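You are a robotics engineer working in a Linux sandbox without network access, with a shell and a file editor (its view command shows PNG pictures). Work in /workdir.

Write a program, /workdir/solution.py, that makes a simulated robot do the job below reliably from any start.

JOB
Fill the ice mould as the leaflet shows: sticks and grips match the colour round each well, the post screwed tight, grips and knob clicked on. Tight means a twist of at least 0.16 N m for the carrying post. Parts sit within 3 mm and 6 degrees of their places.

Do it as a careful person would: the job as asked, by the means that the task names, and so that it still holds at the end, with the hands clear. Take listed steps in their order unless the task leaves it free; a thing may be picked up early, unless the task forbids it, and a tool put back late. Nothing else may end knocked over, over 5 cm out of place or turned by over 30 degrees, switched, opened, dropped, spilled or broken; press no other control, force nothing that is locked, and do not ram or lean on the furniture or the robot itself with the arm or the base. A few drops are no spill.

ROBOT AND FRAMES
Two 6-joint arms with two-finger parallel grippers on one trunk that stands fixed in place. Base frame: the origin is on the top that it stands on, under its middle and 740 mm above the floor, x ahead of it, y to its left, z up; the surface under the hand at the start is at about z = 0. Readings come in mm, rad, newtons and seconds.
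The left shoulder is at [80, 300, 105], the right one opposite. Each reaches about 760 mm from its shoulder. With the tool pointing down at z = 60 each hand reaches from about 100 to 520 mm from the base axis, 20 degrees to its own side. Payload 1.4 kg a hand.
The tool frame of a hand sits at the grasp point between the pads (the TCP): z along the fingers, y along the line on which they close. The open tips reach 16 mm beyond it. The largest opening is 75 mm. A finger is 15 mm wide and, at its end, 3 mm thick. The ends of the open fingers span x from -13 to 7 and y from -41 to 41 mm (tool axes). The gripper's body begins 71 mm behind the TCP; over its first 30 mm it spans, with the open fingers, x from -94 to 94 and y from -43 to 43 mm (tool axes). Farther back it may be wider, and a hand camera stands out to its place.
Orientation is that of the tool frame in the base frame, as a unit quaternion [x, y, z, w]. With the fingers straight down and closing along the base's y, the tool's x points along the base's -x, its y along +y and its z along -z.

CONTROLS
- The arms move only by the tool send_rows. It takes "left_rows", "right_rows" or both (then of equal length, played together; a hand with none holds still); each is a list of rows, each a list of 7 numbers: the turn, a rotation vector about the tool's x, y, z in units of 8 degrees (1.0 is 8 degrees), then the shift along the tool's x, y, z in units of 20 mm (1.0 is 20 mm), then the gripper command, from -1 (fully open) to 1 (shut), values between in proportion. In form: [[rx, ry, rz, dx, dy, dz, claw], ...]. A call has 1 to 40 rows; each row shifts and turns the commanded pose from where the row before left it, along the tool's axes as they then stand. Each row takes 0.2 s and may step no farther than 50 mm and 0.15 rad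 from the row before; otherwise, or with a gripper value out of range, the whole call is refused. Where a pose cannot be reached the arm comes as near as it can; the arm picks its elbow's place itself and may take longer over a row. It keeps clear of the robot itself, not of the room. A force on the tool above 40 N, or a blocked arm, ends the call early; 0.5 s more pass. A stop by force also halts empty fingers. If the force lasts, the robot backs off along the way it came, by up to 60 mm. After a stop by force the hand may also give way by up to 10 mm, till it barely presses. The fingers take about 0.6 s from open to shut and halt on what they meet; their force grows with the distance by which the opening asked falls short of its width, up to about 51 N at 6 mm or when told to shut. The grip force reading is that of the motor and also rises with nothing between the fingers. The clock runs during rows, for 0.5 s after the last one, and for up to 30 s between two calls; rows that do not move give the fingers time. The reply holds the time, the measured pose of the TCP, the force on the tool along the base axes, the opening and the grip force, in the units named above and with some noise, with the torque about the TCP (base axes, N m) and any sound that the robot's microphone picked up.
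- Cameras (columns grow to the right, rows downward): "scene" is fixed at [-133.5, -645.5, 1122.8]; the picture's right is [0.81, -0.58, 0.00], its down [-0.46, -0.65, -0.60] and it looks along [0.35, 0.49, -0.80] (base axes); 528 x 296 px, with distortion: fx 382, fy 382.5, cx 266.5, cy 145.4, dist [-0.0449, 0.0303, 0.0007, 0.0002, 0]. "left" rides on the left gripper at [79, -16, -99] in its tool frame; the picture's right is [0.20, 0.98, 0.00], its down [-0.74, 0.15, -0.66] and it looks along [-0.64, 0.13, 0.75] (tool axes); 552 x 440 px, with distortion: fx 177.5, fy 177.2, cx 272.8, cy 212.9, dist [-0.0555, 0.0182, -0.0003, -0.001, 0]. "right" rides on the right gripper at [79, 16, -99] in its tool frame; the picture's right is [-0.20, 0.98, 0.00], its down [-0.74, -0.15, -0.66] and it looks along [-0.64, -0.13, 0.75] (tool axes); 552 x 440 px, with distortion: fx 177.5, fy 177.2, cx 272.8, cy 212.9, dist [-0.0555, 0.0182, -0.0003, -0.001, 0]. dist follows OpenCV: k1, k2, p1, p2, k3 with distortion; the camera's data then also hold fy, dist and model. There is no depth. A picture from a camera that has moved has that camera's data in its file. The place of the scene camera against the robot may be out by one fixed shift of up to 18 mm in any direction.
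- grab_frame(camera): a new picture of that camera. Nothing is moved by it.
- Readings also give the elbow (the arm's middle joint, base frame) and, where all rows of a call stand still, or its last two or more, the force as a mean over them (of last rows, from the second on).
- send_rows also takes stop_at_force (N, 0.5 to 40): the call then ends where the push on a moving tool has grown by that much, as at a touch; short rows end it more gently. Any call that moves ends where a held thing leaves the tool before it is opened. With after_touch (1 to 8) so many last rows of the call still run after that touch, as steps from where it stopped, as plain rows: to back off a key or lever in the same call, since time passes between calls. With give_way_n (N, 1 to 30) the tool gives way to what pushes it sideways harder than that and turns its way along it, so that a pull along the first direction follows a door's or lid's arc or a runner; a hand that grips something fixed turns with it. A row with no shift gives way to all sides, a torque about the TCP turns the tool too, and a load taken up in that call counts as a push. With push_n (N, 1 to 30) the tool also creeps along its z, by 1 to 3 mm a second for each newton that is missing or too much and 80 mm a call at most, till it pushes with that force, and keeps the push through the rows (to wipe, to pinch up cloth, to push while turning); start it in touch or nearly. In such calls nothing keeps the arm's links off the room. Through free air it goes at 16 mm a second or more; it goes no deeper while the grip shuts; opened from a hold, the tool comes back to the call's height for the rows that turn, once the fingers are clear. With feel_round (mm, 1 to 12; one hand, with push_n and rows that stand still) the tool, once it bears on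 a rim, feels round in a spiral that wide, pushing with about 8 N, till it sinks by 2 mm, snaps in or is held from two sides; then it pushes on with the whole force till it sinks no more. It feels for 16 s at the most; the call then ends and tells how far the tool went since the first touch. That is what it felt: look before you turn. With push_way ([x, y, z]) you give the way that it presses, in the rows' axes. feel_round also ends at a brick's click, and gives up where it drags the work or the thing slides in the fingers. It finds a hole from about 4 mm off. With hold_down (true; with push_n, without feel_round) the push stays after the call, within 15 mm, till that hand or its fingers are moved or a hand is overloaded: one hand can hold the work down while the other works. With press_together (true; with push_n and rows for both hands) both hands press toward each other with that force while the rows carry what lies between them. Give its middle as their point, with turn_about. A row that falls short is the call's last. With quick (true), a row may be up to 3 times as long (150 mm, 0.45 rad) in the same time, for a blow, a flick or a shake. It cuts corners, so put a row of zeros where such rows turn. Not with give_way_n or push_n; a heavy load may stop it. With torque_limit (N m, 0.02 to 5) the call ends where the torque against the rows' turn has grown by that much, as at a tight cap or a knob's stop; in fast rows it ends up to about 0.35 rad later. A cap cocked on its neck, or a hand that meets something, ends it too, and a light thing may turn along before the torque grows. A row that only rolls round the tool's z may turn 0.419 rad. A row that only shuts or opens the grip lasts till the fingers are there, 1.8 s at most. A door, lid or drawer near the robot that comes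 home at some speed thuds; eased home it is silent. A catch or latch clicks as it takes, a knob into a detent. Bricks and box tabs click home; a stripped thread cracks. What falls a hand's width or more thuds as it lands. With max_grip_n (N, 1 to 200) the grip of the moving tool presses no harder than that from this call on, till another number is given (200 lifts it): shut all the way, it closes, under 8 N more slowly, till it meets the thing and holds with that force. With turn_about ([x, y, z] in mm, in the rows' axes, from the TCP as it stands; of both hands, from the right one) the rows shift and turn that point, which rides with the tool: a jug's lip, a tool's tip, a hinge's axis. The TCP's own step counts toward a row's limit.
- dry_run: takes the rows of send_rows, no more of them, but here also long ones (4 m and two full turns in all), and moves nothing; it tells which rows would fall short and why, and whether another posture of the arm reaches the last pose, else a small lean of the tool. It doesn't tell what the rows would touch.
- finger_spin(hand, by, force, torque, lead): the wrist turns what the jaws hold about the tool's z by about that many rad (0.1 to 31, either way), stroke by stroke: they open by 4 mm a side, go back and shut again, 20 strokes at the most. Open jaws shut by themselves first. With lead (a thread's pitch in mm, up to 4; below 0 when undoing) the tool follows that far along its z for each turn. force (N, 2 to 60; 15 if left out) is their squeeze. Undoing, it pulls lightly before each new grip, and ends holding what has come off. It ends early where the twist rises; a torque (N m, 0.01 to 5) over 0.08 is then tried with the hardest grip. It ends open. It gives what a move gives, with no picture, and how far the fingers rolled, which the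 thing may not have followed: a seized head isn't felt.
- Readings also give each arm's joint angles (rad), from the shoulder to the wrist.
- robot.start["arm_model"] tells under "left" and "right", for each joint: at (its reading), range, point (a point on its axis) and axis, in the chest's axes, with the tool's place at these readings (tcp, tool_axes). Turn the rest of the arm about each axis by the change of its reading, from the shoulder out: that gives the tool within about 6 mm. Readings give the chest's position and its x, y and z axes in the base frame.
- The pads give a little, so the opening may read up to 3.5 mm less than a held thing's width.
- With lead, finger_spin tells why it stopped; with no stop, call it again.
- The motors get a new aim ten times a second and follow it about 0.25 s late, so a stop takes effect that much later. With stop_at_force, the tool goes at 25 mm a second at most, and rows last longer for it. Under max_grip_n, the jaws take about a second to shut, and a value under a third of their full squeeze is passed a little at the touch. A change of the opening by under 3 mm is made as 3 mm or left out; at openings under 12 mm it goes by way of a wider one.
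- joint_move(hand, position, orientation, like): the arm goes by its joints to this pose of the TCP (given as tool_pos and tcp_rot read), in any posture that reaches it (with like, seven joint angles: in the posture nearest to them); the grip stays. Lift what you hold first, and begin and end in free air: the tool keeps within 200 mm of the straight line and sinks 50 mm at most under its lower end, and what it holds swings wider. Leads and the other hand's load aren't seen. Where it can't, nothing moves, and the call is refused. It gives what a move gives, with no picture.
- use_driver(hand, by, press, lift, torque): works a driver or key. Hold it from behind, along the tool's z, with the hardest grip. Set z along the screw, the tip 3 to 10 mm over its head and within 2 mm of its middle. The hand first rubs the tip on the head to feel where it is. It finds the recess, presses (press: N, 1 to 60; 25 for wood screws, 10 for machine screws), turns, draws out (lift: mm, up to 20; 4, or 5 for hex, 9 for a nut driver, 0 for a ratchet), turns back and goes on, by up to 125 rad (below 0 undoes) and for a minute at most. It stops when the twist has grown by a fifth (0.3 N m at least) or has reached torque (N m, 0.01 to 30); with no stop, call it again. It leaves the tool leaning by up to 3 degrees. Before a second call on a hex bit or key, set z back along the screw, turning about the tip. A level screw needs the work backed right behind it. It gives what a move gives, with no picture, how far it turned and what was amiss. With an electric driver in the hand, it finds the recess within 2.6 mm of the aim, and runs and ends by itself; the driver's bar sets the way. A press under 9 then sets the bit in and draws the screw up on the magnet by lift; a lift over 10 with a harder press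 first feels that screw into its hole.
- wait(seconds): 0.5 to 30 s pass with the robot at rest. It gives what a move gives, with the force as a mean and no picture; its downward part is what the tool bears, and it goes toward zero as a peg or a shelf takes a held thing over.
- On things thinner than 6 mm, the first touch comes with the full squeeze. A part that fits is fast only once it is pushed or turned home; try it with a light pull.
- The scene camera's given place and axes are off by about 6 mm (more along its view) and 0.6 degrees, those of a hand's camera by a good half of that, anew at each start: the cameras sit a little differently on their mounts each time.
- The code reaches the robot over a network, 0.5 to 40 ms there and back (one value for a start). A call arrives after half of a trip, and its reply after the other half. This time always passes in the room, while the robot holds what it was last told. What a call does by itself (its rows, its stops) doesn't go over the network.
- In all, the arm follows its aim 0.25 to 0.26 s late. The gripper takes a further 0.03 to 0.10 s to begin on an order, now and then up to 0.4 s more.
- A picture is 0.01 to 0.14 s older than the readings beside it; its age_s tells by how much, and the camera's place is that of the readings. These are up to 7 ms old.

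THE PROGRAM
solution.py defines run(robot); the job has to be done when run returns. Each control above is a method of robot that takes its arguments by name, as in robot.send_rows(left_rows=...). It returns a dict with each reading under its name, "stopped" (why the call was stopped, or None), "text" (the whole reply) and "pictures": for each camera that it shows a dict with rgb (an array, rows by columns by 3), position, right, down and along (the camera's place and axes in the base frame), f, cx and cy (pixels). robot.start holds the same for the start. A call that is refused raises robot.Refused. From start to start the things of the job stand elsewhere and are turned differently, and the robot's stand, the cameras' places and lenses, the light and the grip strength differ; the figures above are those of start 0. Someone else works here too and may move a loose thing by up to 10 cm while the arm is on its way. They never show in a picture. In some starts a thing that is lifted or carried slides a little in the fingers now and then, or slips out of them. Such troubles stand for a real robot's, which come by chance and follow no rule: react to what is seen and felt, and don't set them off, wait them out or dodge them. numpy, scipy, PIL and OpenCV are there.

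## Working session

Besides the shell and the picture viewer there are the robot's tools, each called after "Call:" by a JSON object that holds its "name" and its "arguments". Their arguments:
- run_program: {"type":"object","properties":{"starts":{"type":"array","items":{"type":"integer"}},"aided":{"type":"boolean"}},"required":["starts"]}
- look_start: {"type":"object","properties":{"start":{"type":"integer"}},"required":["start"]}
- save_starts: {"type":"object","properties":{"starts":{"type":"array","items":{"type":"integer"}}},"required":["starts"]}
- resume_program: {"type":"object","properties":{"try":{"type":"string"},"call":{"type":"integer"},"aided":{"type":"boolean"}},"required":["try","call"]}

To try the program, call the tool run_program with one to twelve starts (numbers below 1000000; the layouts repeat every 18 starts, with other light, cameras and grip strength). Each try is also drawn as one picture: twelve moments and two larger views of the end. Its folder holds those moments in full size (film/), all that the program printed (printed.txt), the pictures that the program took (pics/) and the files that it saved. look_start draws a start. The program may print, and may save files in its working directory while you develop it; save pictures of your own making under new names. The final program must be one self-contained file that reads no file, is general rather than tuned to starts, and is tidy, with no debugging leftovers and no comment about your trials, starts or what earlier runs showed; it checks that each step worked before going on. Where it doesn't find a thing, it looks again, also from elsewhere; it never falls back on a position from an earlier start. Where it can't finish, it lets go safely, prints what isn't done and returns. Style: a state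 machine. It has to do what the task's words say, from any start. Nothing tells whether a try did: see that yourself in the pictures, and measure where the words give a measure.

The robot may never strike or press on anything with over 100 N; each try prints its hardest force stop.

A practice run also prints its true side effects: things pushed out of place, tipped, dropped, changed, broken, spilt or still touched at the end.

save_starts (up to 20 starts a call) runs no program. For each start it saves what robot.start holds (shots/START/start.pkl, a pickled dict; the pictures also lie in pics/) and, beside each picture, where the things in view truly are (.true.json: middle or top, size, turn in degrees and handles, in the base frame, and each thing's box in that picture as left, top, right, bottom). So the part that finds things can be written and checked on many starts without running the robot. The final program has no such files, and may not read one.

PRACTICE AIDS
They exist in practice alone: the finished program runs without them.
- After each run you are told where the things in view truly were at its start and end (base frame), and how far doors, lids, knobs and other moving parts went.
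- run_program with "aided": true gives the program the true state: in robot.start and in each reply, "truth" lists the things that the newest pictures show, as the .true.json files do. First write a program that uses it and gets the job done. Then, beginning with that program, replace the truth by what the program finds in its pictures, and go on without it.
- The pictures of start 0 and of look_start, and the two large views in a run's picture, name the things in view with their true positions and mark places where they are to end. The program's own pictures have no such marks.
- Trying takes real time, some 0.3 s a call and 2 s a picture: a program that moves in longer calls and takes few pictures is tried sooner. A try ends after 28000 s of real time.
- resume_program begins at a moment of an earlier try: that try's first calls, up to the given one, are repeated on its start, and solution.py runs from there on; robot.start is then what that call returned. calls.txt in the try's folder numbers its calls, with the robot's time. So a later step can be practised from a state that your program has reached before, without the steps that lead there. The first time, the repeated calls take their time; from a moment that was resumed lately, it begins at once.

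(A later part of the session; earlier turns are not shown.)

```bash
cd /workdir && cat src/c_parts.py src/d_hand.py
```

```text
# ---------------------------------------------------------------- parts

# Each shape is a stack of cylinders (radius, from, to), measured from its foot.
SHAPES = {
    "post": [(9.7, 0, 79), (13.6, 79, 100), (5.0, 100, 114)],
    "tube": [(14.3, 0, 2.5), (17.0, 2.5, 50)],
    "stick": [(8.8, 0, 2.5), (10.7, 2.5, 60), (9.3, 60, 61.5)],
    "grip": [(21.0, 0, 27), (8.7, 27, 49)],
    "knob": [(14.0, 0, 18), (21.0, 18, 31)],
}
TOP_EDGES = {"post": ("plain", 13.3, 100), "tube": ("ridge", 15.25, 50), "stick": ("plain", 9.3, 61.5)}
COLLAR = {"post": 18, "stick": 12}


class Part:
    def __init__(self, kind, colour, foot, axis=UP):
        self.kind, self.colour, self.foot, self.axis = kind, colour, np.array(foot, float), unit(np.array(axis, float))
        self.shape = SHAPES[kind]
        self.height, self.radius = self.shape[-1][2], max(step[0] for step in self.shape)

    def __str__(self):
        return " ".join(filter(None, [self.colour, self.kind]))

    def moved(self, pose):
        return Part(self.kind, self.colour, pose(self.foot), pose.R @ self.axis)

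    def blocks(self, eye, points, margin, beyond=1.0):
        """Whether the line of sight to each point (or so many times as far) passes through the part."""
        start, rays = eye - self.foot, points - eye
        z, dz = start @ self.axis, rays @ self.axis
        dz = np.where(abs(dz) < 1e-6, 1e-6, dz)
        start, rays = start - z * self.axis, rays - dz[:, None] * self.axis
        a, b = (rays * rays).sum(1) + 1e-9, rays @ start
        hit = np.zeros(len(points), bool)
        for radius, low, high in self.shape:
            root = b * b - a * (start @ start - (radius + margin) ** 2)
            half = np.sqrt(np.maximum(root, 0))
            t0, t1 = (low - margin - z) / dz, (high + margin - z) / dz
            enter = np.maximum(np.maximum((-b - half) / a, np.minimum(t0, t1)), 0)
            leave = np.minimum(np.minimum((half - b) / a, np.maximum(t0, t1)), beyond)
            hit |= (root > 0) & (enter < leave)
        return hit

    def outline(self, eye, spacing=2.0):
        """Points on the part's silhouette, the directions along it, and those out of it."""
        toward = eye - self.foot
        toward = toward - (toward @ self.axis) * self.axis
        pieces = []
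        for radius, low, high in self.shape:
            pieces += [self.circle(radius, low, -1, spacing), self.circle(radius, high, 1, spacing)]
            if norm(toward) > 1.05 * radius:
                heights = np.arange(low + spacing, high - spacing / 2, spacing)[:, None]
                for graze in np.arccos(radius / norm(toward)) * np.array([1, -1]):
                    radial = rot(graze * self.axis) @ unit(toward)
                    pieces.append(np.broadcast_arrays(self.foot + heights * self.axis + radius * radial, self.axis, radial))
        edge = np.concatenate(pieces, 1)
        return edge[:, ~self.blocks(eye, edge[0] + 0.05 * edge[2], 0.0, beyond=9.0)]

    def circle(self, radius, height, facing, spacing):
        u = unit(np.cross(self.axis, [0.8, 0.5, 0.3]))
        angles = np.arange(0, 2 * np.pi, spacing / radius)[:, None]
        radial = np.cos(angles) * u + np.sin(angles) * np.cross(self.axis, u)
        return np.array([self.foot + height * self.axis + radius * radial, np.cross(self.axis, radial), radial + facing * self.axis])

    def edges(self, eye, sunk):
        """The edges to be looked for, each with the way in which it shows; the lowest so many mm are out of sight."""
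        outline = self.outline(eye)
        heights = (outline[0] - self.foot) @ self.axis
        if self.kind not in TOP_EDGES:
            return [("colour", outline[:, heights > sunk])]
        style, radius, height = TOP_EDGES[self.kind]
        top = self.circle(radius, height, 0, 1.5)
        return [("plain" if self.kind == "post" else "colour", outline[:, (heights > sunk) & (abs(heights - height) > 0.1)]),
                (style, top[:, ~self.blocks(eye, top[0] + 0.1 * self.axis, 0.0)])]


# The colour of each part: direction in RGB, range of brightness, and the angle at which a colour is no longer like it.
NEUTRAL = (0.577, 0.577, 0.577)
LOOKS = {
    ("stick", "green"): ((0.56, 0.76, 0.33), 50, 170, 0.22), ("grip", "green"): ((0.44, 0.80, 0.41), 110, 300, 0.22),
    ("stick", "orange"): ((0.89, 0.44, 0.13), 140, 290, 0.25), ("grip", "orange"): ((0.85, 0.48, 0.20), 180, 350, 0.18),
    ("stick", "purple"): ((0.81, 0.35, 0.46), 55, 180, 0.25), ("grip", "purple"): ((0.64, 0.38, 0.67), 110, 340, 0.22),
    ("tube", None): (NEUTRAL, 250, 400, 0.13), ("knob", None): (NEUTRAL, 230, 450, 0.09), ("post", None): (NEUTRAL, 130, 450, 0.11),
}


def likeness(rgb, kind, colour):
    """From 0 to 1, how much each pixel has the part's hue."""
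    direction, low, _, limit = LOOKS[kind, colour]
    brightness = norm(rgb) + 1e-3
    angle = np.arccos(np.minimum(rgb @ unit(np.array(direction)) / brightness, 1))
    return (np.clip(1 - angle / limit, 0, 0.8) / 0.8 * (brightness > 0.6 * low)).astype(np.float32)


def edge_strength(view, part, style, at, normals, reach):
    """How much each place along the normals looks like the part's edge; 1 is just enough."""
    offsets, change = view.profiles(view.rgb, at, normals, reach)
    if style == "plain":
        return offsets, norm(change) / 10
    if style == "ridge":
        blue = cv2.GaussianBlur(np.ascontiguousarray(view.rgb[..., 2]), (0, 0), 0.7)
        inner, middle, outer = (view.sample(blue, at[:, None] + (offsets[:, None] + d) * normals[:, None]) for d in (-3, 0, 3))
        return offsets, np.sqrt(np.maximum(middle - inner, 0) * np.maximum(middle - outer, 0)) / 4
    direction, low, high, _ = LOOKS[part.kind, part.colour]
    direction = unit(np.array(direction, np.float32))
    unlike = norm(view.rgb - np.clip(view.rgb @ direction, low, high)[..., None] * direction)
    toward = np.maximum(-view.profiles(unlike, at, normals, reach)[1], 0)
    return offsets, toward / 4 if part.kind == "tube" else np.sqrt(toward * norm(change)) / 12


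class Fit:
    """A part moved onto its edges in a picture.

    The columns of spread are the likely moves: shifts of the part's middle and turns about it.
    shown is the share of its edges that is in view, agreed the share of those that fits."""

    def __init__(self, view, part, spread, others=(), sunk=-1.0, reaches=(5, 3, 2)):
        self.part, self.shown, self.agreed, self.covariance = part, 0.0, 0.0, spread @ spread.T
        middle, total = part.foot + part.axis * part.height / 2, np.zeros(spread.shape[1] + 1)

        def motion(x):
            move = spread @ x[:-1]
            return Pose(np.zeros(3), np.eye(3)).turned(move[3:], middle).shifted(move[:3])

        for reach in reaches:
            now, rows, count = motion(total), [], 0
            for style, (points, tangents, outward) in part.moved(now).edges(view.pose.p, sunk):
                at, normals = view.across(points, tangents, outward)
                shown = view.shows(points, at, others, 2.0)
                count += len(shown)
                if not shown.any():
                    continue
                points, at, normals = now.inverse()(points[shown]), at[shown], normals[shown]
                offsets, strength = edge_strength(view, part, style, at, normals, reach)
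                errors, height = peaks(offsets, strength, np.exp(-(offsets / reach) ** 2 / 2))
                slopes = [((view.pixels(motion(total + 1e-3 * e)(points)) - at) * normals).sum(1) / 1e-3
                          for e in np.eye(len(total))[:-1]]
                swell = 0.0 if style == "ridge" else 0.25
                rows += list(np.column_stack([errors - swell * total[-1], height > 1, *slopes, np.full(len(at), swell)]))
            if len(rows) < 15:
                return
            rows = np.array(rows)
            errors, found, slopes = rows[:, 0], rows[:, 1], rows[:, 2:]
            step, information = robust_step(slopes, errors, found / 0.8 ** 2, np.eye(len(total)), -total, max(reach / 2, 1.0))
            total += step
        self.part, self.shown = part.moved(motion(total)), len(rows) / count
        self.agreed = np.mean(found * (abs(errors - slopes @ step) < 0.9))
        self.covariance = spread @ np.linalg.inv(information)[:-1, :-1] @ spread.T


def standing(aside, up):
    return np.diag([aside, aside, up, 0, 0, 0])[:, :3]


def standout(view, kind, colour, feet):
    """How well a part standing on each of the feet would stand out in the picture, and how far that counts."""
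    radius, low, high = {"post": (13.6, 100, 100), "stick": (10.7, 14, 56), "knob": (21, 27, 31)}.get(kind, max(SHAPES[kind]))
    u = unit((view.pose.p - feet) * [1, 1, 0])[:, None]
    v = np.cross(UP, u)
    heights = np.linspace(low, high, 4)

    def mean(image, places):
        a, b, z = np.array(places).T[:, :, None]
        at = view.pixels(feet[:, None] + a * u + b * v + z * UP)
        seen = view.sees(at)
        return (view.sample(image, at) * seen).sum(1) / (seen.sum(1) + 1e-6), seen.mean(1)

    r, out, like = 0.65 * radius, radius + 5, likeness(view.rgb, kind, colour)
    inside, seen = mean(like, [(0, b, z) for b in (-r, r) for z in heights] + [(r, 0, low), (-r, 0, high), (0, 0, high)])
    around = [(0, b, z) for b in (-out, out) for z in heights] + [(-out, 0, high), (-0.7 * out, 0.7 * out, high), (-0.7 * out, -0.7 * out, high)]
    outside, _ = mean(like, around + [(out, 0, -2)] * 2)
    score = inside - outside
    if kind == "post":
        shade = np.log(view.rgb.mean(2) + 10)
        shaft, beside = ([(0, b, z) for b in (-w, w) for z in (20, 35, 50, 65)] for w in (6, 16))
        score = 0.6 * score + np.clip(mean(shade, beside)[0] - mean(shade, shaft)[0], -0.3, 0.3)
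    return score, (seen > 0.7) * seen


def steep(view, feet):
    """Whether the camera looks down on these places steeply enough to tell things apart."""
    toward = view.pose.p - feet
    return (toward[..., 2] > 0.62 * norm(toward)) & view.sees(view.pixels(feet + 25 * UP))


def search_parts(views, kind, colour, count, known):
    """Up to so many parts of one kind that stand on the table, apart from the known ones."""
    x, y = np.meshgrid(np.arange(70, 600, 3.0), np.arange(-640, 560, 3.0), indexing="ij")
    feet = np.stack([x, y, np.full_like(x, TRAY_TOP)], -1).reshape(-1, 3)
    total, weight = np.zeros(len(feet)), np.zeros(len(feet))
    for view in views:
        near = np.flatnonzero(steep(view, feet))
        score, counts = standout(view, kind, colour, feet[near])
        total[near] += score * counts
        weight[near] += counts
    score, found = total / (weight + 0.6), []
    for part in known:
        score[norm((feet - part.foot)[:, :2]) < part.radius + 8] = 0
    for _ in range(count + 4):
        best = score.argmax()
        if len(found) == count or score[best] < 0.12:
            break
        fits = [Fit(view, Part(kind, colour, feet[best]), standing(4, 1.5), [*known, *found], COLLAR.get(kind, -1), (7, 5, 3, 2))
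                for view in views if steep(view, feet[best])]
        weights = np.array([fit.shown ** 3 / norm(fit.covariance.diagonal()) ** 0.25 for fit in fits]) + 1e-9
        agreed = weights @ [fit.agreed for fit in fits] / weights.sum() if fits else 0.0
        good = agreed > 0.55 and max(fit.shown for fit in fits) > 0.6
        top = score[best]
        score[norm(feet - feet[best]) < (32 if good else 10)] = 0
        if good:
            weights *= [fit.agreed ** 4 for fit in fits]
            found.append(Part(kind, colour, weights @ [fit.part.foot for fit in fits] / weights.sum()))
            found[-1].score, found[-1].share = top, agreed
    return found


# ---------------------------------------------------------------- the hand's own shape (tool frame)

FULL_GAP = 75.0


def finger_corners(gap, sign):
    """Corners of a finger and of the slide that carries it."""
    finger = [[7, 0, 16], [7, 2.5, 16], [-6, 0, 16], [7, 0, -58], [7, 24, -50], [-72, 0, -58], [-72, 4, -58], [-50, 0, -35]]
    slide = [[x, y, z] for x in (8, -80) for y in (-40, 26) for z in (-57, -72)]
    return [(np.array(corners, float) + [0, gap / 2, 0]) * [1, sign, 1] for corners in (finger, slide)]


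def hand_mask(view, mount):
    """Zero where the hand covers the picture."""
    free = np.ones(view.rgb.shape[:2], np.uint8)
    body = np.array([[x, y, z] for x in (10, -90) for y in (-46, 46) for z in (-70, -170)], float)
    for corners in [*finger_corners(view.gap, 1), *finger_corners(view.gap, -1), body]:
        cv2.fillConvexPoly(free, cv2.convexHull(np.round(view.pixels(corners, mount)).astype(np.int32)), 0)
    return cv2.erode(free, np.ones((5, 5)), borderValue=0).astype(np.float32)


def fit_fingers(views, mount):
    """The camera's place on the hand (shift, turn) from the fingers' outlines, and its information matrix."""
    lines = [((6.8, 18.8, -40), (6.8, 7.8, -13.8), 1, 14), ((6.8, 6.5, -9.1), (6.8, 2.8, 11.5), 1, 10),
             ((-49.5, 1.9, -35), (-13.6, -0.5, 4.4), -1, 18), ((6, 1.4, 16), (6, 1.6, 16), 0, 1)]
    points, tangents, outward = [], [], []
    for sign in (1, -1):
        for start, end, side, count in lines:
            line = (np.linspace(start, end, count) + [0, FULL_GAP / 2, 0]) * [1, sign, 1]
            points += list(line)
            tangents += [unit(np.subtract(end, start) * [1, sign, 1])] * count
            outward += [[0, side * sign, side == 0]] * count
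    points, tangents, outward = np.array(points), np.array(tangents), np.array(outward, float)
    grey = np.mean([view.rgb.mean(2) for view in views], 0)
    view, total, prior = views[0], np.zeros(6), np.diag(1 / np.array([4, 4, 4, 0.004, 0.004, 0.004]))
    for reach in (12, 9, 6, 4, 3, 2):
        at, normals = view.across(points, tangents, outward, remount(mount, total))
        offsets, steps = view.profiles(grey, at, normals, reach)
        errors, height = peaks(offsets, -steps)
        slopes = np.stack([((view.pixels(points, remount(mount, total + 1e-4 * e)) - at) * normals).sum(1) / 1e-4
                           for e in np.eye(6)], 1)
        step, information = robust_step(slopes, errors, (height > 15) / 0.6 ** 2, prior, -total, reach / 3)
        total += step
    return total, information


def remount(mount, error):
    return Pose(mount.p + error[:3], rot(error[3:]) @ mount.R)


def hand_points(side, gap):
    """Points all over the hand's surface, camera included."""
    points = []
    for sign in (1, -1):
        for z in np.linspace(16, -58, 11):
            thick, back = np.interp(z, [-58, -50, -12, 16], [24, 23, 7, 2.5]), max(-6 - 0.88 * (16 - z), -75)
            points += [[7 + u * (back - 7), sign * (gap / 2 + thick * (1 - u) + 2.5 * u), z]
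                       for u in np.linspace(0, 1, int((7 - back) / 10) + 2)]
            points += [[x, sign * gap / 2, z] for x in (7, back)]
        points += [[x, sign * y, -58] for x in np.linspace(-80, 7, 8) for y in (0, gap / 4, gap / 2, gap / 2 + 24)]
    points += [[x, y, z] for x in np.linspace(-90, 10, 9) for y in np.linspace(-43, 43, 7) for z in (-71, -86, -101)
               if z == -71 or x in (-90, 10) or abs(y) == 43]
    points += [[-44 + 33 * np.cos(a), 33 * np.sin(a), z] for z in range(-115, -200, -20) for a in np.arange(12) * np.pi / 6]
    points += [[x, -SIDE[side] * 0.19 * x + y, -112] for x in np.linspace(15, 80, 6) for y in (-9, 9)]
    around = unit(np.array([d for d in np.ndindex(3, 3, 3) if d != (1, 1, 1)]) - 1.0)
    return np.vstack([points, [93, -SIDE[side] * 18, -110] + 19 * around])
```

```bash
cd /workdir && cat src/e_arm.py src/f_plan.py src/z_dev.py
```

```text
# ---------------------------------------------------------------- arms

FRICTION = np.array([0.007, 0.027, 0.022, 0.025, 0.020, 0.015])      # a joint trails its command by this much
BACKLASH = np.array([0.0034, 0.0012, 0.0005, 0.0006, 0.0028, 0.0014])  # and its link trails the motor by this much
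RUN_UP = 0.018                                                       # shorter steps stick and slip
STIFFNESS = np.array([80.0, 80, 80, 10, 10, 10]) * 1000              # N mm for each rad


class Arm:
    """One arm. Poses are true ones: the motors' readings corrected by a calibration."""

    def __init__(self, robot, side):
        self.robot, self.side = robot, side
        self.offsets, self.backlash, self.play = np.zeros(6), BACKLASH.copy(), np.zeros(6)
        self.base = Pose(np.zeros(3), np.eye(3))
        self.lag = {1: FRICTION.copy(), -1: FRICTION.copy()}
        self.opening, self.weight = FULL_GAP, 0.0
        self.read(robot.start)
        self.command = forward(side, self.q)
        self.mount = self.given_mount = self.command.inverse() @ View(robot.start["pictures"][side]).pose

    def read(self, reply):
        side = self.side
        q = np.delete(np.array(reply[side + "_joint angles"], float), 2)
        tool = forward(side, q).p
        slopes = jacobian(side, q, tool)[:3]
        self.q = q + slopes.T @ np.linalg.solve(slopes @ slopes.T + 200 ** 2 * np.eye(3), reply[side + "_tool_pos"] - tool)
        self.gap = reply[side + "_finger_gap"]
        self.force = np.array(reply[side + "_contact_force"], float)
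        self.reply = reply

    def at(self):
        """Where the links are, in terms of motor angles without backlash."""
        return self.q - self.backlash * self.play

    def pose(self, q=None):
        return self.base @ forward(self.side, (self.at() if q is None else q) + self.offsets)

    def joints(self, pose):
        q = inverse(self.side, self.base.inverse() @ pose)
        return None if q is None else q - self.offsets

    def look(self):
        view = View(self.robot.grab_frame(camera=self.side)["pictures"][self.side])
        view.q, view.play, view.gap = self.q, self.play, self.gap
        view.pose = self.pose() @ self.mount
        view.free *= hand_mask(view, self.mount)
        return view

    def send(self, commands, **options):
        """Plays joint commands, one a row."""
        rows, pose, q = [], self.command, inverse(self.side, self.command)
        claw = float(1 - 2 * self.opening / FULL_GAP)
        for goal in commands:
            goal = np.clip(goal, JOINT_MIN - [0, 0, 0.06, 0, 0, 0], JOINT_MAX - 0.003)
            whole = pose.inverse() @ forward(self.side, goal)
            pieces = int(max(norm(whole.p) / 46, norm(rotvec(whole.R)) / 0.14)) + 1
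            for piece in range(1, pieces + 1):
                after = forward(self.side, q + (goal - q) * piece / pieces)
                step = pose.inverse() @ after
                rows.append([*(np.degrees(rotvec(step.R)) / 8).tolist(), *(step.p / 20).tolist(), claw])
                pose = after
            q = goal
        for first in range(0, len(rows), 40):
            self.read(self.robot.send_rows(**{self.side + "_rows": rows[first:first + 40]}, **options))
        self.command = pose

    def ways(self, path):
        """Which way each joint has to be urged at each point of a path."""
        path = np.vstack([self.at(), path])
        ways = np.zeros((len(path) - 1, 6), int)
        for j in range(6):
            at, way = path[0, j], 0
            for k in range(1, len(path)):
                ahead = path[k:, j] - at
                far = np.flatnonzero(abs(ahead) > 0.0015)
                if len(far) and ahead[0] * ahead[far[0]] >= 0:
                    way = int(np.sign(ahead[far[0]]))
                if way * ahead[0] > 0:
                    at = path[k, j]
                ways[k - 1, j] = way
        return ways

    def lead(self, q, wrench):
        """How far the joints' commands have to run ahead for the tool to exert a force (N) and a torque (N mm)."""
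        return jacobian(self.side, q, forward(self.side, q).p).T @ wrench / STIFFNESS

    def follow(self, path, learn=True, wrench=np.zeros(6), **options):
        """Moves through joint positions, one a row, leading each joint by its friction and backlash."""
        path, start = np.array(path), self.q
        ways = self.ways(path)
        motors = path + self.backlash * np.where(ways == 0, self.play, ways)
        commands = motors + np.where(ways > 0, self.lag[1], np.where(ways < 0, -self.lag[-1], (self.lag[1] - self.lag[-1]) / 2))
        commands += [self.lead(q, wrench + np.r_[self.weight * UP, 0, 0, 0]) for q in path]
        self.send([*commands, commands[-1]], **options)
        trail, play = np.vstack([start, motors]), self.play.copy()
        for j, way in enumerate(ways[-1]):
            other = np.flatnonzero(ways[:, j] == -way) if way else []
            turn = other[-1] + 1 if len(other) else 0
            run = self.q[j] - trail[turn, j]
            play[j] = np.clip((-way if turn else play[j]) + run / self.backlash[j], -1, 1)
            if learn and way * run > 0.012:
                lag = self.lag[way][j] + 0.35 * way * (motors[-1, j] - self.q[j])
                self.lag[way][j] = np.clip(lag, FRICTION[j] - 0.02, FRICTION[j] + 0.02)
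        self.play = play

    def line(self, start, end, step=8.0):
        """Joint positions along a straight line between two poses."""
        count = int(max(norm(end.p - start.p), 280 * norm(rotvec(end.R @ start.R.T))) / step) + 1
        path = [self.joints(start.toward(end, share)) for share in np.arange(1, count + 1) / count]
        if min(map(joint_room, path)) < -0.01:
            raise Trouble("a pose is out of the %s arm's reach" % self.side)
        return path

    def paced(self, corners, speed=32.0, finish=3.0):
        """A joint position for each row along a joint path, easing off at both ends."""
        corners = np.vstack([self.at(), corners])
        tips = np.array([forward(self.side, q).p for q in corners])
        lengths = np.maximum(norm(np.diff(tips, axis=0)), 280 * abs(np.diff(corners, axis=0)).max(1)) + 1e-3
        marks = np.r_[0, np.cumsum(lengths)]
        left, size, stops = marks[-1], finish, []
        while left > 0.3 * size or not stops:
            stops.append(left)
            left -= size
            size = min(speed, size * 1.6, max(0.6 * left, min(speed, 12.0)))
        return np.stack([np.interp(stops[::-1], marks, corners[:, j]) for j in range(6)], 1)

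    def move(self, *poses, speed=32.0, **options):
        poses = [self.pose(), *poses]
        self.follow(self.paced([q for a, b in zip(poses, poses[1:]) for q in self.line(a, b)], speed), **options)

    def run_up(self, pose, point):
        """Joint positions a little above a pose, from which every joint has a fair step to make."""
        goal = self.joints(pose)
        steps = np.maximum(abs(self.joints(pose.shifted(8 * UP)) - goal), RUN_UP) * (2 * np.array(list(np.ndindex(*[2] * 6))) - 1)
        astray = sum(norm(steps @ jacobian(self.side, goal, p)[:3].T - 8 * UP) for p in (pose.p, pose(point)))
        return goal + steps[astray.argmin()]

    def arrive(self, pose, point=np.zeros(3), tolerance=0.7):
        """Comes down to a pose so that a point of the tool is right over its place."""
        goal, above = self.joints(pose), self.run_up(pose, point)
        for _ in range(3):
            self.follow([*self.paced([*self.line(self.pose(), self.pose(above))[:-1], above], finish=12.0), above, goal])
            miss = self.pose()(point) - pose(point)
            if norm(miss * [1, 1, 0.5]) < tolerance:
                break

    def jaws(self, opening, **options):
        self.opening = opening
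        self.send([inverse(self.side, self.command)], **options)

    def calibrate(self, sightings, fingers):
        """Fits joint offsets, backlash, the base's tilt and the camera's mount to pictures of the block.

        sightings holds (view, the camera's pose in the block's frame); gives the block."""
        foot = np.array([60.0, 300.0 * SIDE[self.side], 0.0])
        mount_error, information = fingers
        mount_root = np.linalg.cholesky(np.linalg.inv(np.linalg.inv(information) + np.diag([0.3] * 3 + [1e-6] * 3))).T
        first = self.base @ forward(self.side, sightings[0][0].q + self.offsets) @ self.mount @ sightings[0][1].inverse()
        guess = np.r_[np.zeros(6), BACKLASH, 0, -0.008, 0, mount_error, first.p[:2], np.arctan2(first.R[1, 0], first.R[0, 0])]
        spread = np.r_[1e-4, [0.05] * 5, [0.0008] * 6, 0.01, 0.01, 4]

        def unpack(x):
            self.offsets, self.backlash = x[:6], np.maximum(x[6:12], 3e-4)
            self.base = Pose([0, 0, x[14]], np.eye(3)).turned([x[12], x[13], 0], foot)
            self.mount = remount(self.given_mount, x[15:21])
            return Block(*x[21:])

        def misfit(x):
            frame, errors = unpack(x).frame(), [(x - guess)[:15] / spread, mount_root @ (x - guess)[15:21]]
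            for view, camera in sightings:
                seen = self.pose(view.q - x[6:12] * view.play) @ self.mount @ camera.inverse()
                errors += [(seen.p - frame.p) / 0.35, rotvec(seen.R @ frame.R.T) / 0.0013]
            return np.concatenate(errors)

        fit = least_squares(misfit, guess, x_scale=np.r_[spread, [1] * 3, [0.004] * 3, 5, 5, 0.02], loss="soft_l1", f_scale=2.5)
        self.misfit = misfit(fit.x)[21:].reshape(-1, 6)
        return unpack(fit.x)


# ---------------------------------------------------------------- keeping clear

TRANSIT_MARGIN = 22.0


class Obstacles:
    """Upright cylinders (x, y, radius, top) on the table."""

    def __init__(self, cylinders):
        self.cylinders = np.array(cylinders, float)

    def clearance(self, points):
        low, high = points.min(0), points.max(0)
        x, y, radius, top = self.cylinders.T
        reach = radius + 40
        x, y, radius, top = self.cylinders[(x > low[0] - reach) & (x < high[0] + reach) & (y > low[1] - reach)
                                           & (y < high[1] + reach) & (top > low[2] - 40)].T
        aside, above = np.hypot(points[:, :1] - x, points[:, 1:2] - y) - radius, points[:, 2:] - top
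        apart = np.where((aside > 0) & (above > 0), np.hypot(aside, above), np.maximum(aside, above))
        return min(apart.min(initial=40.0), low[2] - TRAY_TOP)


def route(arm, goal, shape, obstacles):
    """Corners of a short joint path to the goal along which the shape (tool frame) keeps clear."""
    ends = np.array([arm.at(), goal])
    end_poses = [arm.pose(q) for q in ends]
    end_room = [obstacles.clearance(pose(shape)) for pose in end_poses]
    scale = np.array([400.0, 400, 350, 220, 200, 130])

    def free(q):
        pose = arm.pose(q)
        near_ends = [room - 1.5 + 0.15 * max(norm(pose.p - end.p) - 15, 0) for room, end in zip(end_room, end_poses)]
        return obstacles.clearance(pose(shape)) >= min(TRANSIT_MARGIN, *near_ends)

    def open_between(a, b):
        count = int(norm((b - a) * scale) / 9) + 1
        return all(free(a + (b - a) * ((k * 0.618 + 0.5) % 1)) for k in range(count + count // 2))

    if open_between(*ends):
        return [goal]
    random = np.random.default_rng(0)
    for count in (120, 400):
        nodes = list(ends)
        for _ in range(30 * count):
            q = ends[0] + np.clip(random.uniform(-0.3, 1.3), 0, 1) * (ends[1] - ends[0])
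            q = q + random.normal(size=6) * random.uniform(10, 70) / scale
            if len(nodes) < count and joint_room(q + arm.offsets) > 0.1 and joint_room(q) > 0.06 and free(q):
                nodes.append(q)
        nodes, checked = np.array(nodes), set()
        cost = norm((nodes[:, None] - nodes) * scale) + 40
        for _ in range(5 * count):
            length, before = dijkstra(cost, indices=0, return_predecessors=True)
            if length[1] > 1e5:
                break
            path = [1]
            while path[-1]:
                path.append(before[path[-1]])
            for a, b in zip(path, path[1:]):
                if (a, b) not in checked and not open_between(nodes[a], nodes[b]):
                    cost[a, b] = cost[b, a] = 1e6
                    break
                checked.add((a, b))
            else:
                return list(nodes[path[-2::-1]])
    raise Trouble("no clear way for the %s arm" % arm.side)


# ---- dev only
import pickle as _pickle, time as _time
np.set_printoptions(precision=2,suppress=True,linewidth=200)
class _Rec:
    def __init__(s,robot):
        s._r=robot;s.start=robot.start;s.Refused=robot.Refused;s.f=open('rec.pkl','wb');s.n=0;s.dt=[];_pickle.dump(('start',{},robot.start),s.f);s.truth=robot.start.get('truth')
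    def note(s,tag,**kw): _pickle.dump(('note',tag,kw),s.f);s.f.flush()
    def __getattr__(s,name):
        fn=getattr(s._r,name)
        def call(**kw):
            t=_time.time();r=fn(**kw);s.dt.append((name,_time.time()-t,r.get('time')));s.n+=1;_pickle.dump((name,kw,r),s.f);s.f.flush()
            if r.get('truth'): s.truth=r['truth']
            ex=[l for l in r.get('text','').split('\n') if l and not l.startswith(('left_','right_','chest','time','taken')) and 'joints allow' not in l]
            if ex or r.get('stopped'): print('   #%d %s:'%(s.n,name),r.get('stopped'),ex)
            return r
        return call
_run=run
def run(robot):
    import sys,traceback
    t=_time.time();rec=_Rec(robot);out=sys.stdout;sys.stdout=open('log.txt','w',buffering=1)
    try: _run(rec)
    except Exception: traceback.print_exc(file=sys.stdout)
    finally:
        sys.stdout=out;print(open('log.txt').read()[-300:])
        print({k:(sum(1 for d in rec.dt if d[0]==k),round(sum(d[1] for d in rec.dt if d[0]==k))) for k in {d[0] for d in rec.dt}},'first',round(rec.dt[0][1]))
        print('real %.0f s, cpu %.0f s, %d calls'%(_time.time()-t,_time.process_time(),rec.n))
```

```bash
cd /workdir && cat x_cal.py x_han.py e12.py
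```

```text
def lift_off(arm):
    p=arm.pose().p;s=SIDE[arm.side]
    arm.move(Pose(p+[0,0,40],attitude(0,np.radians(14))),Pose([340,310*s,200],attitude(0,np.radians(25))))
def rough_obstacles(b):
    c=b.centre
    return Obstacles([[*c[:2],102,46],[c[0],c[1]-1e4,1e4-135,120],[c[0],c[1]+1e4,1e4-130,66],[c[0]+1e4,c[1],1e4-135,500],[60,300,60,150],[60,-300,60,150]])
def find_block(arm,view):
    across=np.cross(UP,unit(view.pose.R[:,2]*[1,1,0]))
    poses=[view.pose.turned(t*across,view.pose.p).shifted(-160*t*UP) for t in (0,.05,-.05,.1,-.1)]
    (sc,b),pose=max(((search_block(view,p),p) for p in poses),key=lambda t:t[0][0])
    keep,view.pose=view.pose,pose
    f=fit_rings(view,b,shift=15,tilt=.06,reaches=(10,7,4,2.5,2,2));view.pose=keep
    print('search',sc,b.centre,f and f[2])
    return b,f
def calibration_poses(arm,b,view,count=7):
    rng=np.random.default_rng(0);ob=rough_obstacles(b);H=hand_points(arm.side,75);Q=[]
    ring=np.vstack([b.well(np.arange(6))+d for d in 22*level(np.arange(4)*np.pi/2)])
    az=np.arctan2(b.centre[1]-300*SIDE[arm.side],b.centre[0]-60)
    for _ in range(3000):
        T=Pose(b.centre+rng.uniform([-130,-130,50],[70,130,170]),attitude(az+rng.uniform(-1.1,1.1),rng.uniform(0,.65)))
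        q=arm.joints(T)
        if joint_room(q)<.1: continue
        cam=T@arm.mount;d=cam.p-b.centre
        if norm(d)>250 or d[2]<.6*norm(d) or view.sees(view.pixels(ring,cam)).mean()<.9 or ob.clearance(T(H))<28: continue
        Q.append(q)
    Q=np.array(Q);w=np.array([1,2,2,1.5,1.5,.7]);S=[arm.at()]
    for _ in range(count): S.append(Q[norm((Q[:,None]-np.array(S))*w).min(1).argmax()])
    print(len(Q),'candidates')
    out=[S.pop(0)]
    while S: out.append(S.pop(int(np.argmin([norm(q-out[-1]) for q in S]))))
    return out[1:]
def travel(arm,q,ob,load=None,**kw):
    H=hand_points(arm.side,max(arm.gap,arm.opening))
    if load is not None: H=np.vstack([H,load])
    arm.follow(arm.paced(route(arm,q,H,ob)),**kw)
def calibrate(robot,arm):
    s=SIDE[arm.side];rad=np.radians
    v0=View(robot.start['pictures'][arm.side])
    arm.move(Pose([290,-50+150*s,190],attitude(-s*rad(45),rad(20))))
    v=arm.look();views=[v0,v];fing=fit_fingers(views,arm.given_mount)
    b,f=find_block(arm,v)
    sight=[(v,b.frame().inverse()@f[0])];b=arm.calibrate(sight,fing)
    for q in calibration_poses(arm,b,v):
        travel(arm,q,rough_obstacles(b));v=arm.look();views.append(v)
        f=fit_rings(v,b,shift=10,tilt=.04,reaches=(10,7,4,2.5,2))
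        if f is None:
            print('LOST');b2,f=find_block(arm,v);b=b2;sight=[]
        print('  pred err',f[0].p-v.pose.p,np.degrees(rotvec(f[0].R@v.pose.R.T)),'%.2f'%f[2])
        sight.append((v,b.frame().inverse()@f[0]));b=arm.calibrate(sight,fit_fingers(views,arm.given_mount))
    print(arm.side,'off',arm.offsets*1000,'back',arm.backlash*1000,'base',rotvec(arm.base.R)*1000,arm.base([60,300*s,0]),'misfit',arm.misfit.std(0),'block',b.centre,np.degrees(b.turn))
    return b
def link(A,B):
    """turn each arm about its own foot so that both see the block in one place"""
    feet={h:np.array([60.,300*SIDE[h],0]) for h in A}
    def fr(h,x): return B[h].frame().turned(UP*x[0],feet[h]).shifted([x[1],x[2],0])
    def res(x):
        a,b=fr('left',x[:3]),fr('right',x[3:])
        return np.r_[(a.p-b.p)[:2]/.05,wrap(rotvec(a.R@b.R.T)[2],np.pi/3)/.0005,x/[.02,8,8,.02,8,8]]
    x=least_squares(res,np.zeros(6),x_scale=[.01,1,1]*2).x;print('link',x*[1000,1,1,1000,1,1])
    for h,y in (('left',x[:3]),('right',x[3:])): A[h].base=A[h].base.turned(UP*y[0],feet[h]).shifted([y[1],y[2],0])
    f=fr('left',x[:3]);return Block(*f.p[:2],np.arctan2(f.R[1,0],f.R[0,0]))
def state(a): return dict(side=a.side,offsets=a.offsets,backlash=a.backlash,play=a.play,base=(a.base.p,a.base.R),mount=(a.mount.p,a.mount.R),given=(a.given_mount.p,a.given_mount.R),lag=a.lag,command=(a.command.p,a.command.R),opening=a.opening,q=a.q,gap=a.gap,weight=a.weight)
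def restore(a,d):
    a.weight=d.get('weight',0.)
    a.offsets,a.backlash,a.play,a.lag,a.opening,a.q,a.gap=[d[k] for k in('offsets','backlash','play','lag','opening','q','gap')]
    a.base,a.mount,a.given_mount,a.command=[Pose(*d[k]) for k in('base','mount','given','command')]
def shot(robot,a,tag,**kw):
    v=a.look();robot.note('shot',what=tag,arm=state(a),**kw);return v
def park(a,ob): travel(a,a.joints(Pose([320,320*SIDE[a.side],200],attitude(0,np.radians(25)))),ob)
def prelude(robot):
    A={h:Arm(robot,h) for h in SIDE};B={}
    for a in A.values(): lift_off(a)
    for h,a in A.items():
        B[h]=calibrate(robot,a);park(a,rough_obstacles(B[h]))
    b=link(A,B);print('block',b.centre,np.degrees(b.turn),[ (t['centre'],t['yaw']+120) for t in robot.truth or [] if 'block' in t['name']])
    robot.note('cal',arms={h:state(a) for h,a in A.items()},block=(*b.centre[:2],b.turn),n=robot.n)
    return A,b
def checkpoint(robot,A,b,**kw):
    robot.note('cal',arms={h:state(a) for h,a in A.items()},block=(*b.centre[:2],b.turn),n=robot.n+getattr(robot,'n0',0),**kw);print('CHECKPOINT',robot.n+getattr(robot,'n0',0))
def resume(robot,run,n=None):
    import pickle,glob
    f=open(sorted(glob.glob('/workdir/runs/%s*/rec.pkl'%run))[0],'rb');N=[];first=pickle.load(f)[2]
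    while True:
        try: x=pickle.load(f)
        except Exception: break
        if x[:2]==('note','cal') and n in (None,x[2]['n']): N.append(x[2])
    d=N[-1];A={}
    for h in SIDE:
        a=A[h]=Arm.__new__(Arm);a.robot,a.side=robot,h;restore(a,d['arms'][h])
    robot.n0=d['n'];robot.saved=d
    return A,Block(*d['block'])
def reblock(a,b,solids=(),v=None):
    v=v or a.look();f=fit_rings(v,b,solids,shift=4,tilt=.01,reaches=(7,4,2.5,2))
    return v,v.pose@f[0].inverse()@b.frame()
def say(a,tag=''):
    print(tag,'p',a.pose().p,'dq',(inverse(a.side,a.command)-a.q)*1000,'F',a.force,'T',np.array(a.reply[a.side+'_torque']),'gap %.1f'%a.gap,a.reply[a.side+'_finger_force'])
rad=np.radians
GRASP={'post':97,'tube':45,'stick':62,'grip':54,'knob':37}
OPEN={'post':44,'tube':48,'stick':38,'grip':34,'knob':58}
def tparts(truth):
    o=[]
    for t in truth:
        n=t['name'].split()
        if n[1] not in SHAPES: continue
        col={'cucumber':'green','carrot':'orange','beetroot':'purple'}.get(n[0],n[0] if n[1]=='grip' else None)
        o.append(Part(n[1],col,[*t['centre'][:2],t['foot_top_z'][0]]))
    return o
def world(robot,b):
    t=[t for t in robot.truth if 'block' in t['name']][0]
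    tb=Block(*t['centre'][:2],b.turn+wrap(np.radians(t['yaw']+120)-b.turn,np.pi/3));G=b.frame()@tb.frame().inverse()
    return [p.moved(G) for p in tparts(robot.truth)]
def tell(robot,name,near=None):
    L=[t for t in robot.truth or [] if name in t['name']]
    if near is not None and L: L=[min(L,key=lambda t:norm(np.array(t['centre'])-near))]
    for t in L: print('   TRUE',t['name'],t['centre'],'yaw',t['yaw'],'tilt',t['tilt'],t['foot_top_z'],{k:v for k,v in t.items() if k not in('name','centre','size','yaw','tilt','foot_top_z')})
def obstacles(b,parts):
    c=b.centre
    return Obstacles([[*c[:2],101,31],[*c[:2],5,45],[c[0]+1e4,c[1],1e4-165,500],[60,300,60,150],[60,-300,60,150]]+[[*p.foot[:2],r,p.foot[2]+hi] for p in parts for r,lo,hi in p.shape])
def load_points(load): return np.vstack([load.circle(r,h,0,8)[0] for r,lo,hi in load.shape for h in (lo,hi)])
def in_hand(a,v,load,wide=1.):
    T=a.pose();x,y,z=T.R.T;o=np.zeros(3)
    spread=wide*np.array([[*2*x,*o],[*.5*y,*o],[*2*z,*o],[*o,*.01*x],[*o,*.012*y],[*o,*.01*z]]).T
    f=Fit(v,load.moved(T),spread);new=f.part.moved(T.inverse())
    print('  in hand: foot',f.part.foot-load.moved(T).foot,'axis',f.part.axis*1000,'shown %.2f agreed %.2f'%(f.shown,f.agreed),'tool',new.foot)
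    return new
def pick(robot,a,part,R,others,ob,force,weight=0.):
    k=part.kind;grasp=lambda p:Pose(p.foot+UP*GRASP[k],R)
    a.opening=OPEN[k]
    travel(a,a.joints(grasp(part).shifted(UP*40)),ob)
    v=shot(robot,a,'hover');f=Fit(v,part,standing(4,1),others,COLLAR.get(k,-1),(7,5,3,2));print('hover fit',f.part.foot-part.foot,'%.2f %.2f'%(f.shown,f.agreed));part=f.part
    a.move(grasp(part).shifted(UP*26),grasp(part));print('err',a.pose().p-grasp(part).p)
    v=shot(robot,a,'around');f=Fit(v,part,standing(2,1),others,COLLAR.get(k,-1));print('around fit',f.part.foot-part.foot,'%.2f %.2f'%(f.shown,f.agreed));part=f.part
    a.jaws(0,max_grip_n=force);say(a,'closed')
    load=part.moved(a.pose().inverse());load.foot[1]-=(load.foot+GRASP[k]*load.axis)[1]
    a.weight=weight;T=a.pose().shifted(UP*35);a.move(T,learn=False);print('lift err',a.pose().p-T.p);say(a,'lifted')
    v=shot(robot,a,'held');load=in_hand(a,v,load);tell(robot,k,a.pose().p)
    return load
def upright(load,foot,heading):
    """tool pose that stands the load on foot"""
    ax=load.axis;y=unit(np.array([0,1.,0])-ax[1]*ax);M=np.array([np.cross(y,ax),y,ax])
    R=rot_z(heading)@M
    return Pose(foot-R@load.foot,R)
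def sight(robot,a,b,load,solids,tag):
    v=shot(robot,a,tag);load=in_hand(a,v,load,.5)
    f=fit_rings(v,b,[*solids,load.moved(a.pose())],shift=4,tilt=.01,reaches=(7,4,2.5,2));G=v.pose@f[0].inverse()
    print('  block err',G(b.centre)-b.centre,rotvec(G.R)*1000,'%.2f'%f[2])
    return load,G
_follow=Arm.follow
def _f(self,path,learn=True,**kw):
    w=self.ways(np.array(path));lag={k:v.copy() for k,v in self.lag.items()};q0=self.q
    _follow(self,path,learn,**kw)
    self.robot.note('follow',side=self.side,path=np.array(path),ways=w,lag=lag,q0=q0,q=self.q,at=self.at(),qc=inverse(self.side,self.command),weight=self.weight,learn=learn,kw=kw)
    if learn and VERB: print('     err',np.round((self.at()-path[-1])*1000,1),w[-1])
Arm.follow=_f;VERB=True
VERB=False
def bring(robot,a,b,load,spot,hd,solids,ob):
    travel(a,a.joints(upright(load,spot+UP*20,hd)),ob,load_points(load))
    load,G=sight(robot,a,b,load,solids,'over')
    for _ in range(2):
        a.arrive(upright(load,G(spot+UP*5),hd),load.foot,9)
        load,G=sight(robot,a,b,load,solids,'near');miss=G.inverse()(a.pose()(load.foot))-spot;print('miss',miss)
        if norm(miss[:2])<1.3: break
    return load,G
def let_go(robot,a,opening):
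    a.weight=0;a.jaws(opening);a.move(a.pose().shifted(UP*35),learn=False)
def run(robot):
    A,b=resume(robot,'010_start0');d=robot.saved;a=A['right'];load=Part('post',None,*d['load']);G=Pose(*d['G']);C=G(b.centre);blk=(*b.centre[:2],b.turn)
    load.foot+=1.5*load.axis
    a.lag={1:FRICTION.copy(),-1:FRICTION.copy()};a.weight=2.
    rel=lambda:G.inverse()(a.pose()(load.foot))-b.centre
    H=[h for h in np.arange(-2,3.2,.05) if min(joint_room(a.joints(upright(load,C+UP*z,h))) for z in (0,20))>.08];hi,lo=max(H),min(H);print('headings',lo,hi)
    a.move(upright(load,C+UP*26,d['hd']),*[upright(load,C+UP*26,h) for h in np.linspace(d['hd'],hi,4)[1:]])
    load,G=sight(robot,a,b,load,[],'over');C=G(b.centre)
    a.arrive(upright(load,C+UP*18,hi),load.foot,1.2);print(rel());tell(robot,'post')
    a.follow([a.joints(upright(load,C+UP*z,hi)) for z in (10,6)],learn=False);print('down',rel(),a.force)
    z=rel()[2];total=0
    def twist(h):
        g=lambda h:a.joints(upright(load,C+UP*z,h));dq=(g(h-.01)-g(h+.01))/.02
        e=inverse('right',a.command)-a.q
        return (STIFFNESS*(e-FRICTION*np.sign(dq)))@dq/1000,wrap(h-np.arctan2(-a.pose().R[0,1],a.pose().R[1,1]))
    for stroke in range(8):
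        hs=np.linspace(hi,lo,7);stop=False
        for h0,h1 in zip(hs,hs[1:]):
            z=min(z,rel()[2])
            a.follow([a.joints(upright(load,C+UP*(z-2),h)) for h in np.linspace(h0,h1,4)[1:]],learn=False);total+=h0-h1
            t,lag=twist(h1);print(stroke,'%.2f'%total,rel(),'twist %.2f lag %.3f'%(t,lag),'F',a.force,'T',a.reply['right_torque'])
            if lag<-.05: stop=True;break
        shot(robot,a,'stroke',block=blk);tell(robot,'post');tell(robot,'block')
        if stop: break
        a.weight=0;a.jaws(38)
        a.follow([a.joints(upright(load,C+UP*z,h)) for h in np.linspace(lo,hi,9)[1:]]);print('back',rel())
        a.jaws(0);print('regrip',rel(),a.gap)
        if stroke==0: checkpoint(robot,A,b,load=(load.foot,load.axis),G=(G.p,G.R),hi=hi,lo=lo)
    for h in (h1-.15,h1-.3):
        a.follow([a.joints(upright(load,C+UP*(z-2),h))]*2,learn=False);t,lag=twist(h);print('over',rel(),'twist %.2f lag %.3f'%(t,lag),'F',a.force,'T',a.reply['right_torque'])
    shot(robot,a,'stroke',block=blk);tell(robot,'post');tell(robot,'block')
    a.follow([a.at()],learn=False);let_go(robot,a,44)
    checkpoint(robot,A,b)
```

```bash
cd /workdir && cat off.py show.py && ls . runs view shots/0 shots/0/pics && cat shots/0/pics/*scene.true.json | head -c 5000; nproc; free -g
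```

```text
from lib import *
import pickle,glob,sys,time
from show import show
np.set_printoptions(precision=2,suppress=True,linewidth=200)
def load(d):
    d=sorted(glob.glob('/workdir/runs/%s*/'%d))[0]
    f=open(d+'rec.pkl','rb');o=[]
    while True:
        try: o.append(pickle.load(f))
        except Exception: return o
class Fake:
    def __init__(s,start): s.start=start
    def grab_frame(s,camera): return s.pic
def draw(v,curves,sc=2,pose=None,box=None,col=(255,0,0)):
    im=cv2.resize(np.clip(v.rgb,0,255).astype(np.uint8),None,fx=sc,fy=sc,interpolation=cv2.INTER_CUBIC)
    for k,X in enumerate(curves):
        if len(X)==0: continue
        uv=v.pixels(X,pose) if X.shape[-1]==3 else X
        for u in uv:
            if abs(u).max()<2000: cv2.circle(im,tuple(np.round(((u+.5)*sc-.5)*8).astype(int)),7,[(255,0,0),(0,255,255),(255,255,0),(0,0,255)][k%4] if col is None else col,-1,cv2.LINE_AA,3)
    if box is not None:
        x,y,w,h=[int(b*sc) for b in box];im=np.pad(im,((h,h),(w,w),(0,0)))[y+h-h//2:y+2*h-h//2,x+w-w//2:x+2*w-w//2]
    return im[::-1,::-1].copy()
def rings(b): return np.repeat(b.well(np.arange(6)),40,0)+RING_RADIUS*np.tile(level(np.arange(40)*np.pi/20),(6,1))
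exec(open('/workdir/x_cal.py').read())
def tparts(truth,G=None):
    o=[]
    for t in truth:
        n=t['name'].split()
        if n[1] not in SHAPES: continue
        col={'cucumber':'green','carrot':'orange','beetroot':'purple'}.get(n[0],n[0] if n[1]=='grip' else None)
        p=Part(n[1],col,[*t['centre'][:2],t['foot_top_z'][0]]);o.append(p.moved(G) if G else p)
    return o
def shots(run):
    R=load(run);F=Fake(R[0][2]);A={h:Arm.__new__(Arm) for h in SIDE};o=[]
    for h in A: A[h].robot,A[h].side=F,h
    for i,(name,kw,r) in enumerate(R):
        if name=='note' and kw=='shot':
            a=A[r['arm']['side']];restore(a,r['arm']);F.pic=R[i-1][2];v=a.look();v.side=a.side;v.note=r;v.truth=F.pic.get('truth');v.tool=a.pose();v.mount=a.mount;o.append(v)
    return o,R
def align(v,R):
    b=Block(*v.note['block']);t=[t for n,k,r in R if n!='note' for t in r.get('truth') or [] if 'block' in t['name']][-1]
    tb=Block(*t['centre'][:2],b.turn+wrap(np.radians(t['yaw']+120)-b.turn,np.pi/3));return b.frame()@tb.frame().inverse()

def out(ims,cols=3): show(ims,'/workdir/view/a.png',cols,flip=False)
def inhand_truth(V,b,load,tb):
    """true in-hand foot from truth lists, for shots V"""
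    o=[]
    for v in V:
        f=fit_rings(v,b,[load.moved(v.tool)],shift=4,tilt=.01,reaches=(7,4,2.5,2))
        if f is None: continue
        G=v.pose@f[0].inverse();v.G=G
        t=[t for t in v.truth if 'block' in t['name']][0];tb=Block(*t['centre'][:2],b.turn+wrap(np.radians(t['yaw']+120)-b.turn,np.pi/3))
        H=G@b.frame()@tb.frame().inverse()
        L=[H(np.array(t['centre'])) for t in v.truth if load.kind in t['name']]
        c=min(L,key=lambda c:norm(c-v.tool.p));o.append(v.tool.inverse()(c))
    return np.array(o)
import sys,numpy as np,cv2
from PIL import Image
def show(files,out,cols=3,sc=1.0,flip=True):
    ims=[]
    for f in files:
        im=np.array(Image.open(f).convert('RGB')) if isinstance(f,str) else f
        if flip and im.shape[0]>300: im=im[::-1,::-1]
        im=cv2.resize(np.ascontiguousarray(im),None,fx=sc,fy=sc,interpolation=cv2.INTER_CUBIC)
        if isinstance(f,str): cv2.putText(im,f.split('/')[-1][:-4],(5,20),0,0.6,(255,0,0),2)
        ims.append(im)
    H=max(i.shape[0] for i in ims);W=max(i.shape[1] for i in ims)
    M=np.zeros((H*((len(ims)+cols-1)//cols),W*cols,3),np.uint8)
    for k,im in enumerate(ims): M[k//cols*H:k//cols*H+im.shape[0],k%cols*W:k%cols*W+im.shape[1]]=im
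    Image.fromarray(M).save(out)
if __name__=='__main__': show(sys.argv[3:],'view/a.png',int(sys.argv[1]),float(sys.argv[2]))
def crop(f,x0,y0,w,h,sc):
    im=(np.array(Image.open(f).convert('RGB')) if isinstance(f,str) else f)[::-1,::-1][y0:y0+h,x0:x0+w]
    return cv2.resize(np.ascontiguousarray(im),None,fx=sc,fy=sc,interpolation=cv2.INTER_CUBIC)
.:
__pycache__
c1.py
c10.py
c11.py
c12.py
c13.py
c2.py
c3.py
c4.py
c5.py
c6.py
c7.py
c8.py
c9.py
c9g.py
cal8.pkl
d1.py
d10.py
d2.py
d3.py
d4.py
d5.py
d6.py
d7.py
d8.py
d9.py
devlib.py
e1.py
e10.py
e11.py
e12.py
e2.py
e3.py
e4.py
e5.py
e6.py
e7.py
e8.py
e9.py
f1.py
fing.pkl
g1.py
g2.py
g3.py
g4.py
g5.py
g6.py
g7.py
g8.py
g9.py
kin.py
kin0.py
lib.py
mk.sh
mont.py
off.py
pics
poses5.pkl
poses7.pkl
runs
shots
show.py
solution.py
src
start0
view
vis0.py
x_cal.py
x_han.py

runs:
002_start1
003_start3
004_start3
005_start3
006_start3
007_start4
007_start9
008_start0
008_start16
008_start2
008_start8
009_start0
010_start0
011_start0
012_start0
013_start0
014_start0
015_start0

shots/0:
pics
start.pkl

shots/0/pics:
000_left.json
000_left.png
000_left.true.json
000_right.json
000_right.png
000_right.true.json
000_scene.json
000_scene.png
000_scene.true.json

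view:
a.png
b.png
m_left0.png
m_left1.png
m_right0.png
m_right1.png
m_scene0.png
m_scene1.png
{"time_s": 0.0, "things": [{"name": "freezer block", "centre": [353.0, -12.0, 22.0], "size": [200.0, 200.0, 44.0], "yaw": -84.0, "tilt": 0, "foot_top_z": [0.0, 44.0], "box": [246, 129, 299, 178]}, {"name": "mould tube", "centre": [262.0, 335.0, 29.0], "size": [34.0, 34.0, 50.0], "yaw": -90.0, "tilt": 0, "foot_top_z": [4.0, 54.0], "box": [198, 96, 208, 111]}, {"name": "cucumber stick", "centre": [397.0, 185.0, 34.0], "size": [23.0, 23.0, 60.0], "yaw": -90.0, "tilt": 0, "foot_top_z": [4.0, 64.0], "box": [250, 103, 256, 117]}, {"name": "mould tube", "centre": [262.0, 260.0, 29.0], "size": [34.0, 34.0, 50.0], "yaw": -90.0, "tilt": 0, "foot_top_z": [4.0, 54.0], "box": [208, 108, 218, 123]}, {"name": "carrot stick", "centre": [397.0, 335.0, 34.0], "size": [23.0, 23.0, 60.0], "yaw": -90.0, "tilt": 0, "foot_top_z": [4.0, 64.0], "box": [229, 81, 236, 94]}, {"name": "mould tube", "centre": [262.0, 185.0, 29.0], "size": [34.0, 34.0, 50.0], "yaw": -90.0, "tilt": 0, "foot_top_z": [4.0, 54.0], "box": [218, 119, 229, 135]}, {"name": "beetroot stick", "centre": [457.0, 260.0, 34.0], "size": [23.0, 23.0, 60.0], "yaw": -90.0, "tilt": 0, "foot_top_z": [4.0, 64.0], "box": [251, 86, 258, 99]}, {"name": "mould tube", "centre": [322.0, 335.0, 29.0], "size": [34.0, 34.0, 50.0], "yaw": -90.0, "tilt": 0, "foot_top_z": [4.0, 54.0], "box": [211, 89, 221, 104]}, {"name": "cucumber stick", "centre": [457.0, 335.0, 34.0], "size": [23.0, 23.0, 60.0], "yaw": -90.0, "tilt": 0, "foot_top_z": [4.0, 64.0]}, {"name": "mould tube", "centre": [322.0, 260.0, 29.0], "size": [34.0, 34.0, 50.0], "yaw": -90.0, "tilt": 0, "foot_top_z": [4.0, 54.0], "box": [221, 101, 231, 115]}, {"name": "carrot stick", "centre": [457.0, 185.0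, 34.0], "size": [23.0, 23.0, 60.0], "yaw": -90.0, "tilt": 0, "foot_top_z": [4.0, 64.0], "box": [263, 97, 269, 110]}, {"name": "mould tube", "centre": [322.0, 185.0, 29.0], "size": [34.0, 34.0, 50.0], "yaw": -90.0, "tilt": 0, "foot_top_z": [4.0, 54.0], "box": [232, 113, 241, 128]}, {"name": "beetroot stick", "centre": [397.0, 260.0, 34.0], "size": [23.0, 23.0, 60.0], "yaw": -90.0, "tilt": 0, "foot_top_z": [4.0, 64.0], "box": [239, 92, 246, 105]}, {"name": "carrying post", "centre": [444.0, -209.0, 61.0], "size": [28.0, 28.0, 114.0], "yaw": -90.0, "tilt": 0, "foot_top_z": [4.0, 118.0], "box": [328, 167, 333, 181]}, {"name": "carrying knob", "centre": [443.0, -304.0, 20.0], "size": [42.0, 42.0, 31.0], "yaw": -90.0, "tilt": 0, "foot_top_z": [4.0, 35.0], "box": [343, 190, 357, 204]}, {"name": "green grip", "centre": [323.0, -258.0, 29.0], "size": [42.0, 42.0, 49.0], "yaw": -90.0, "tilt": 0, "foot_top_z": [4.0, 53.0], "box": [306, 199, 319, 215]}]}2
               total        used        free      shared  buff/cache   available
Mem:               3           0           3           0           0           3
Swap:              0           0           0
```

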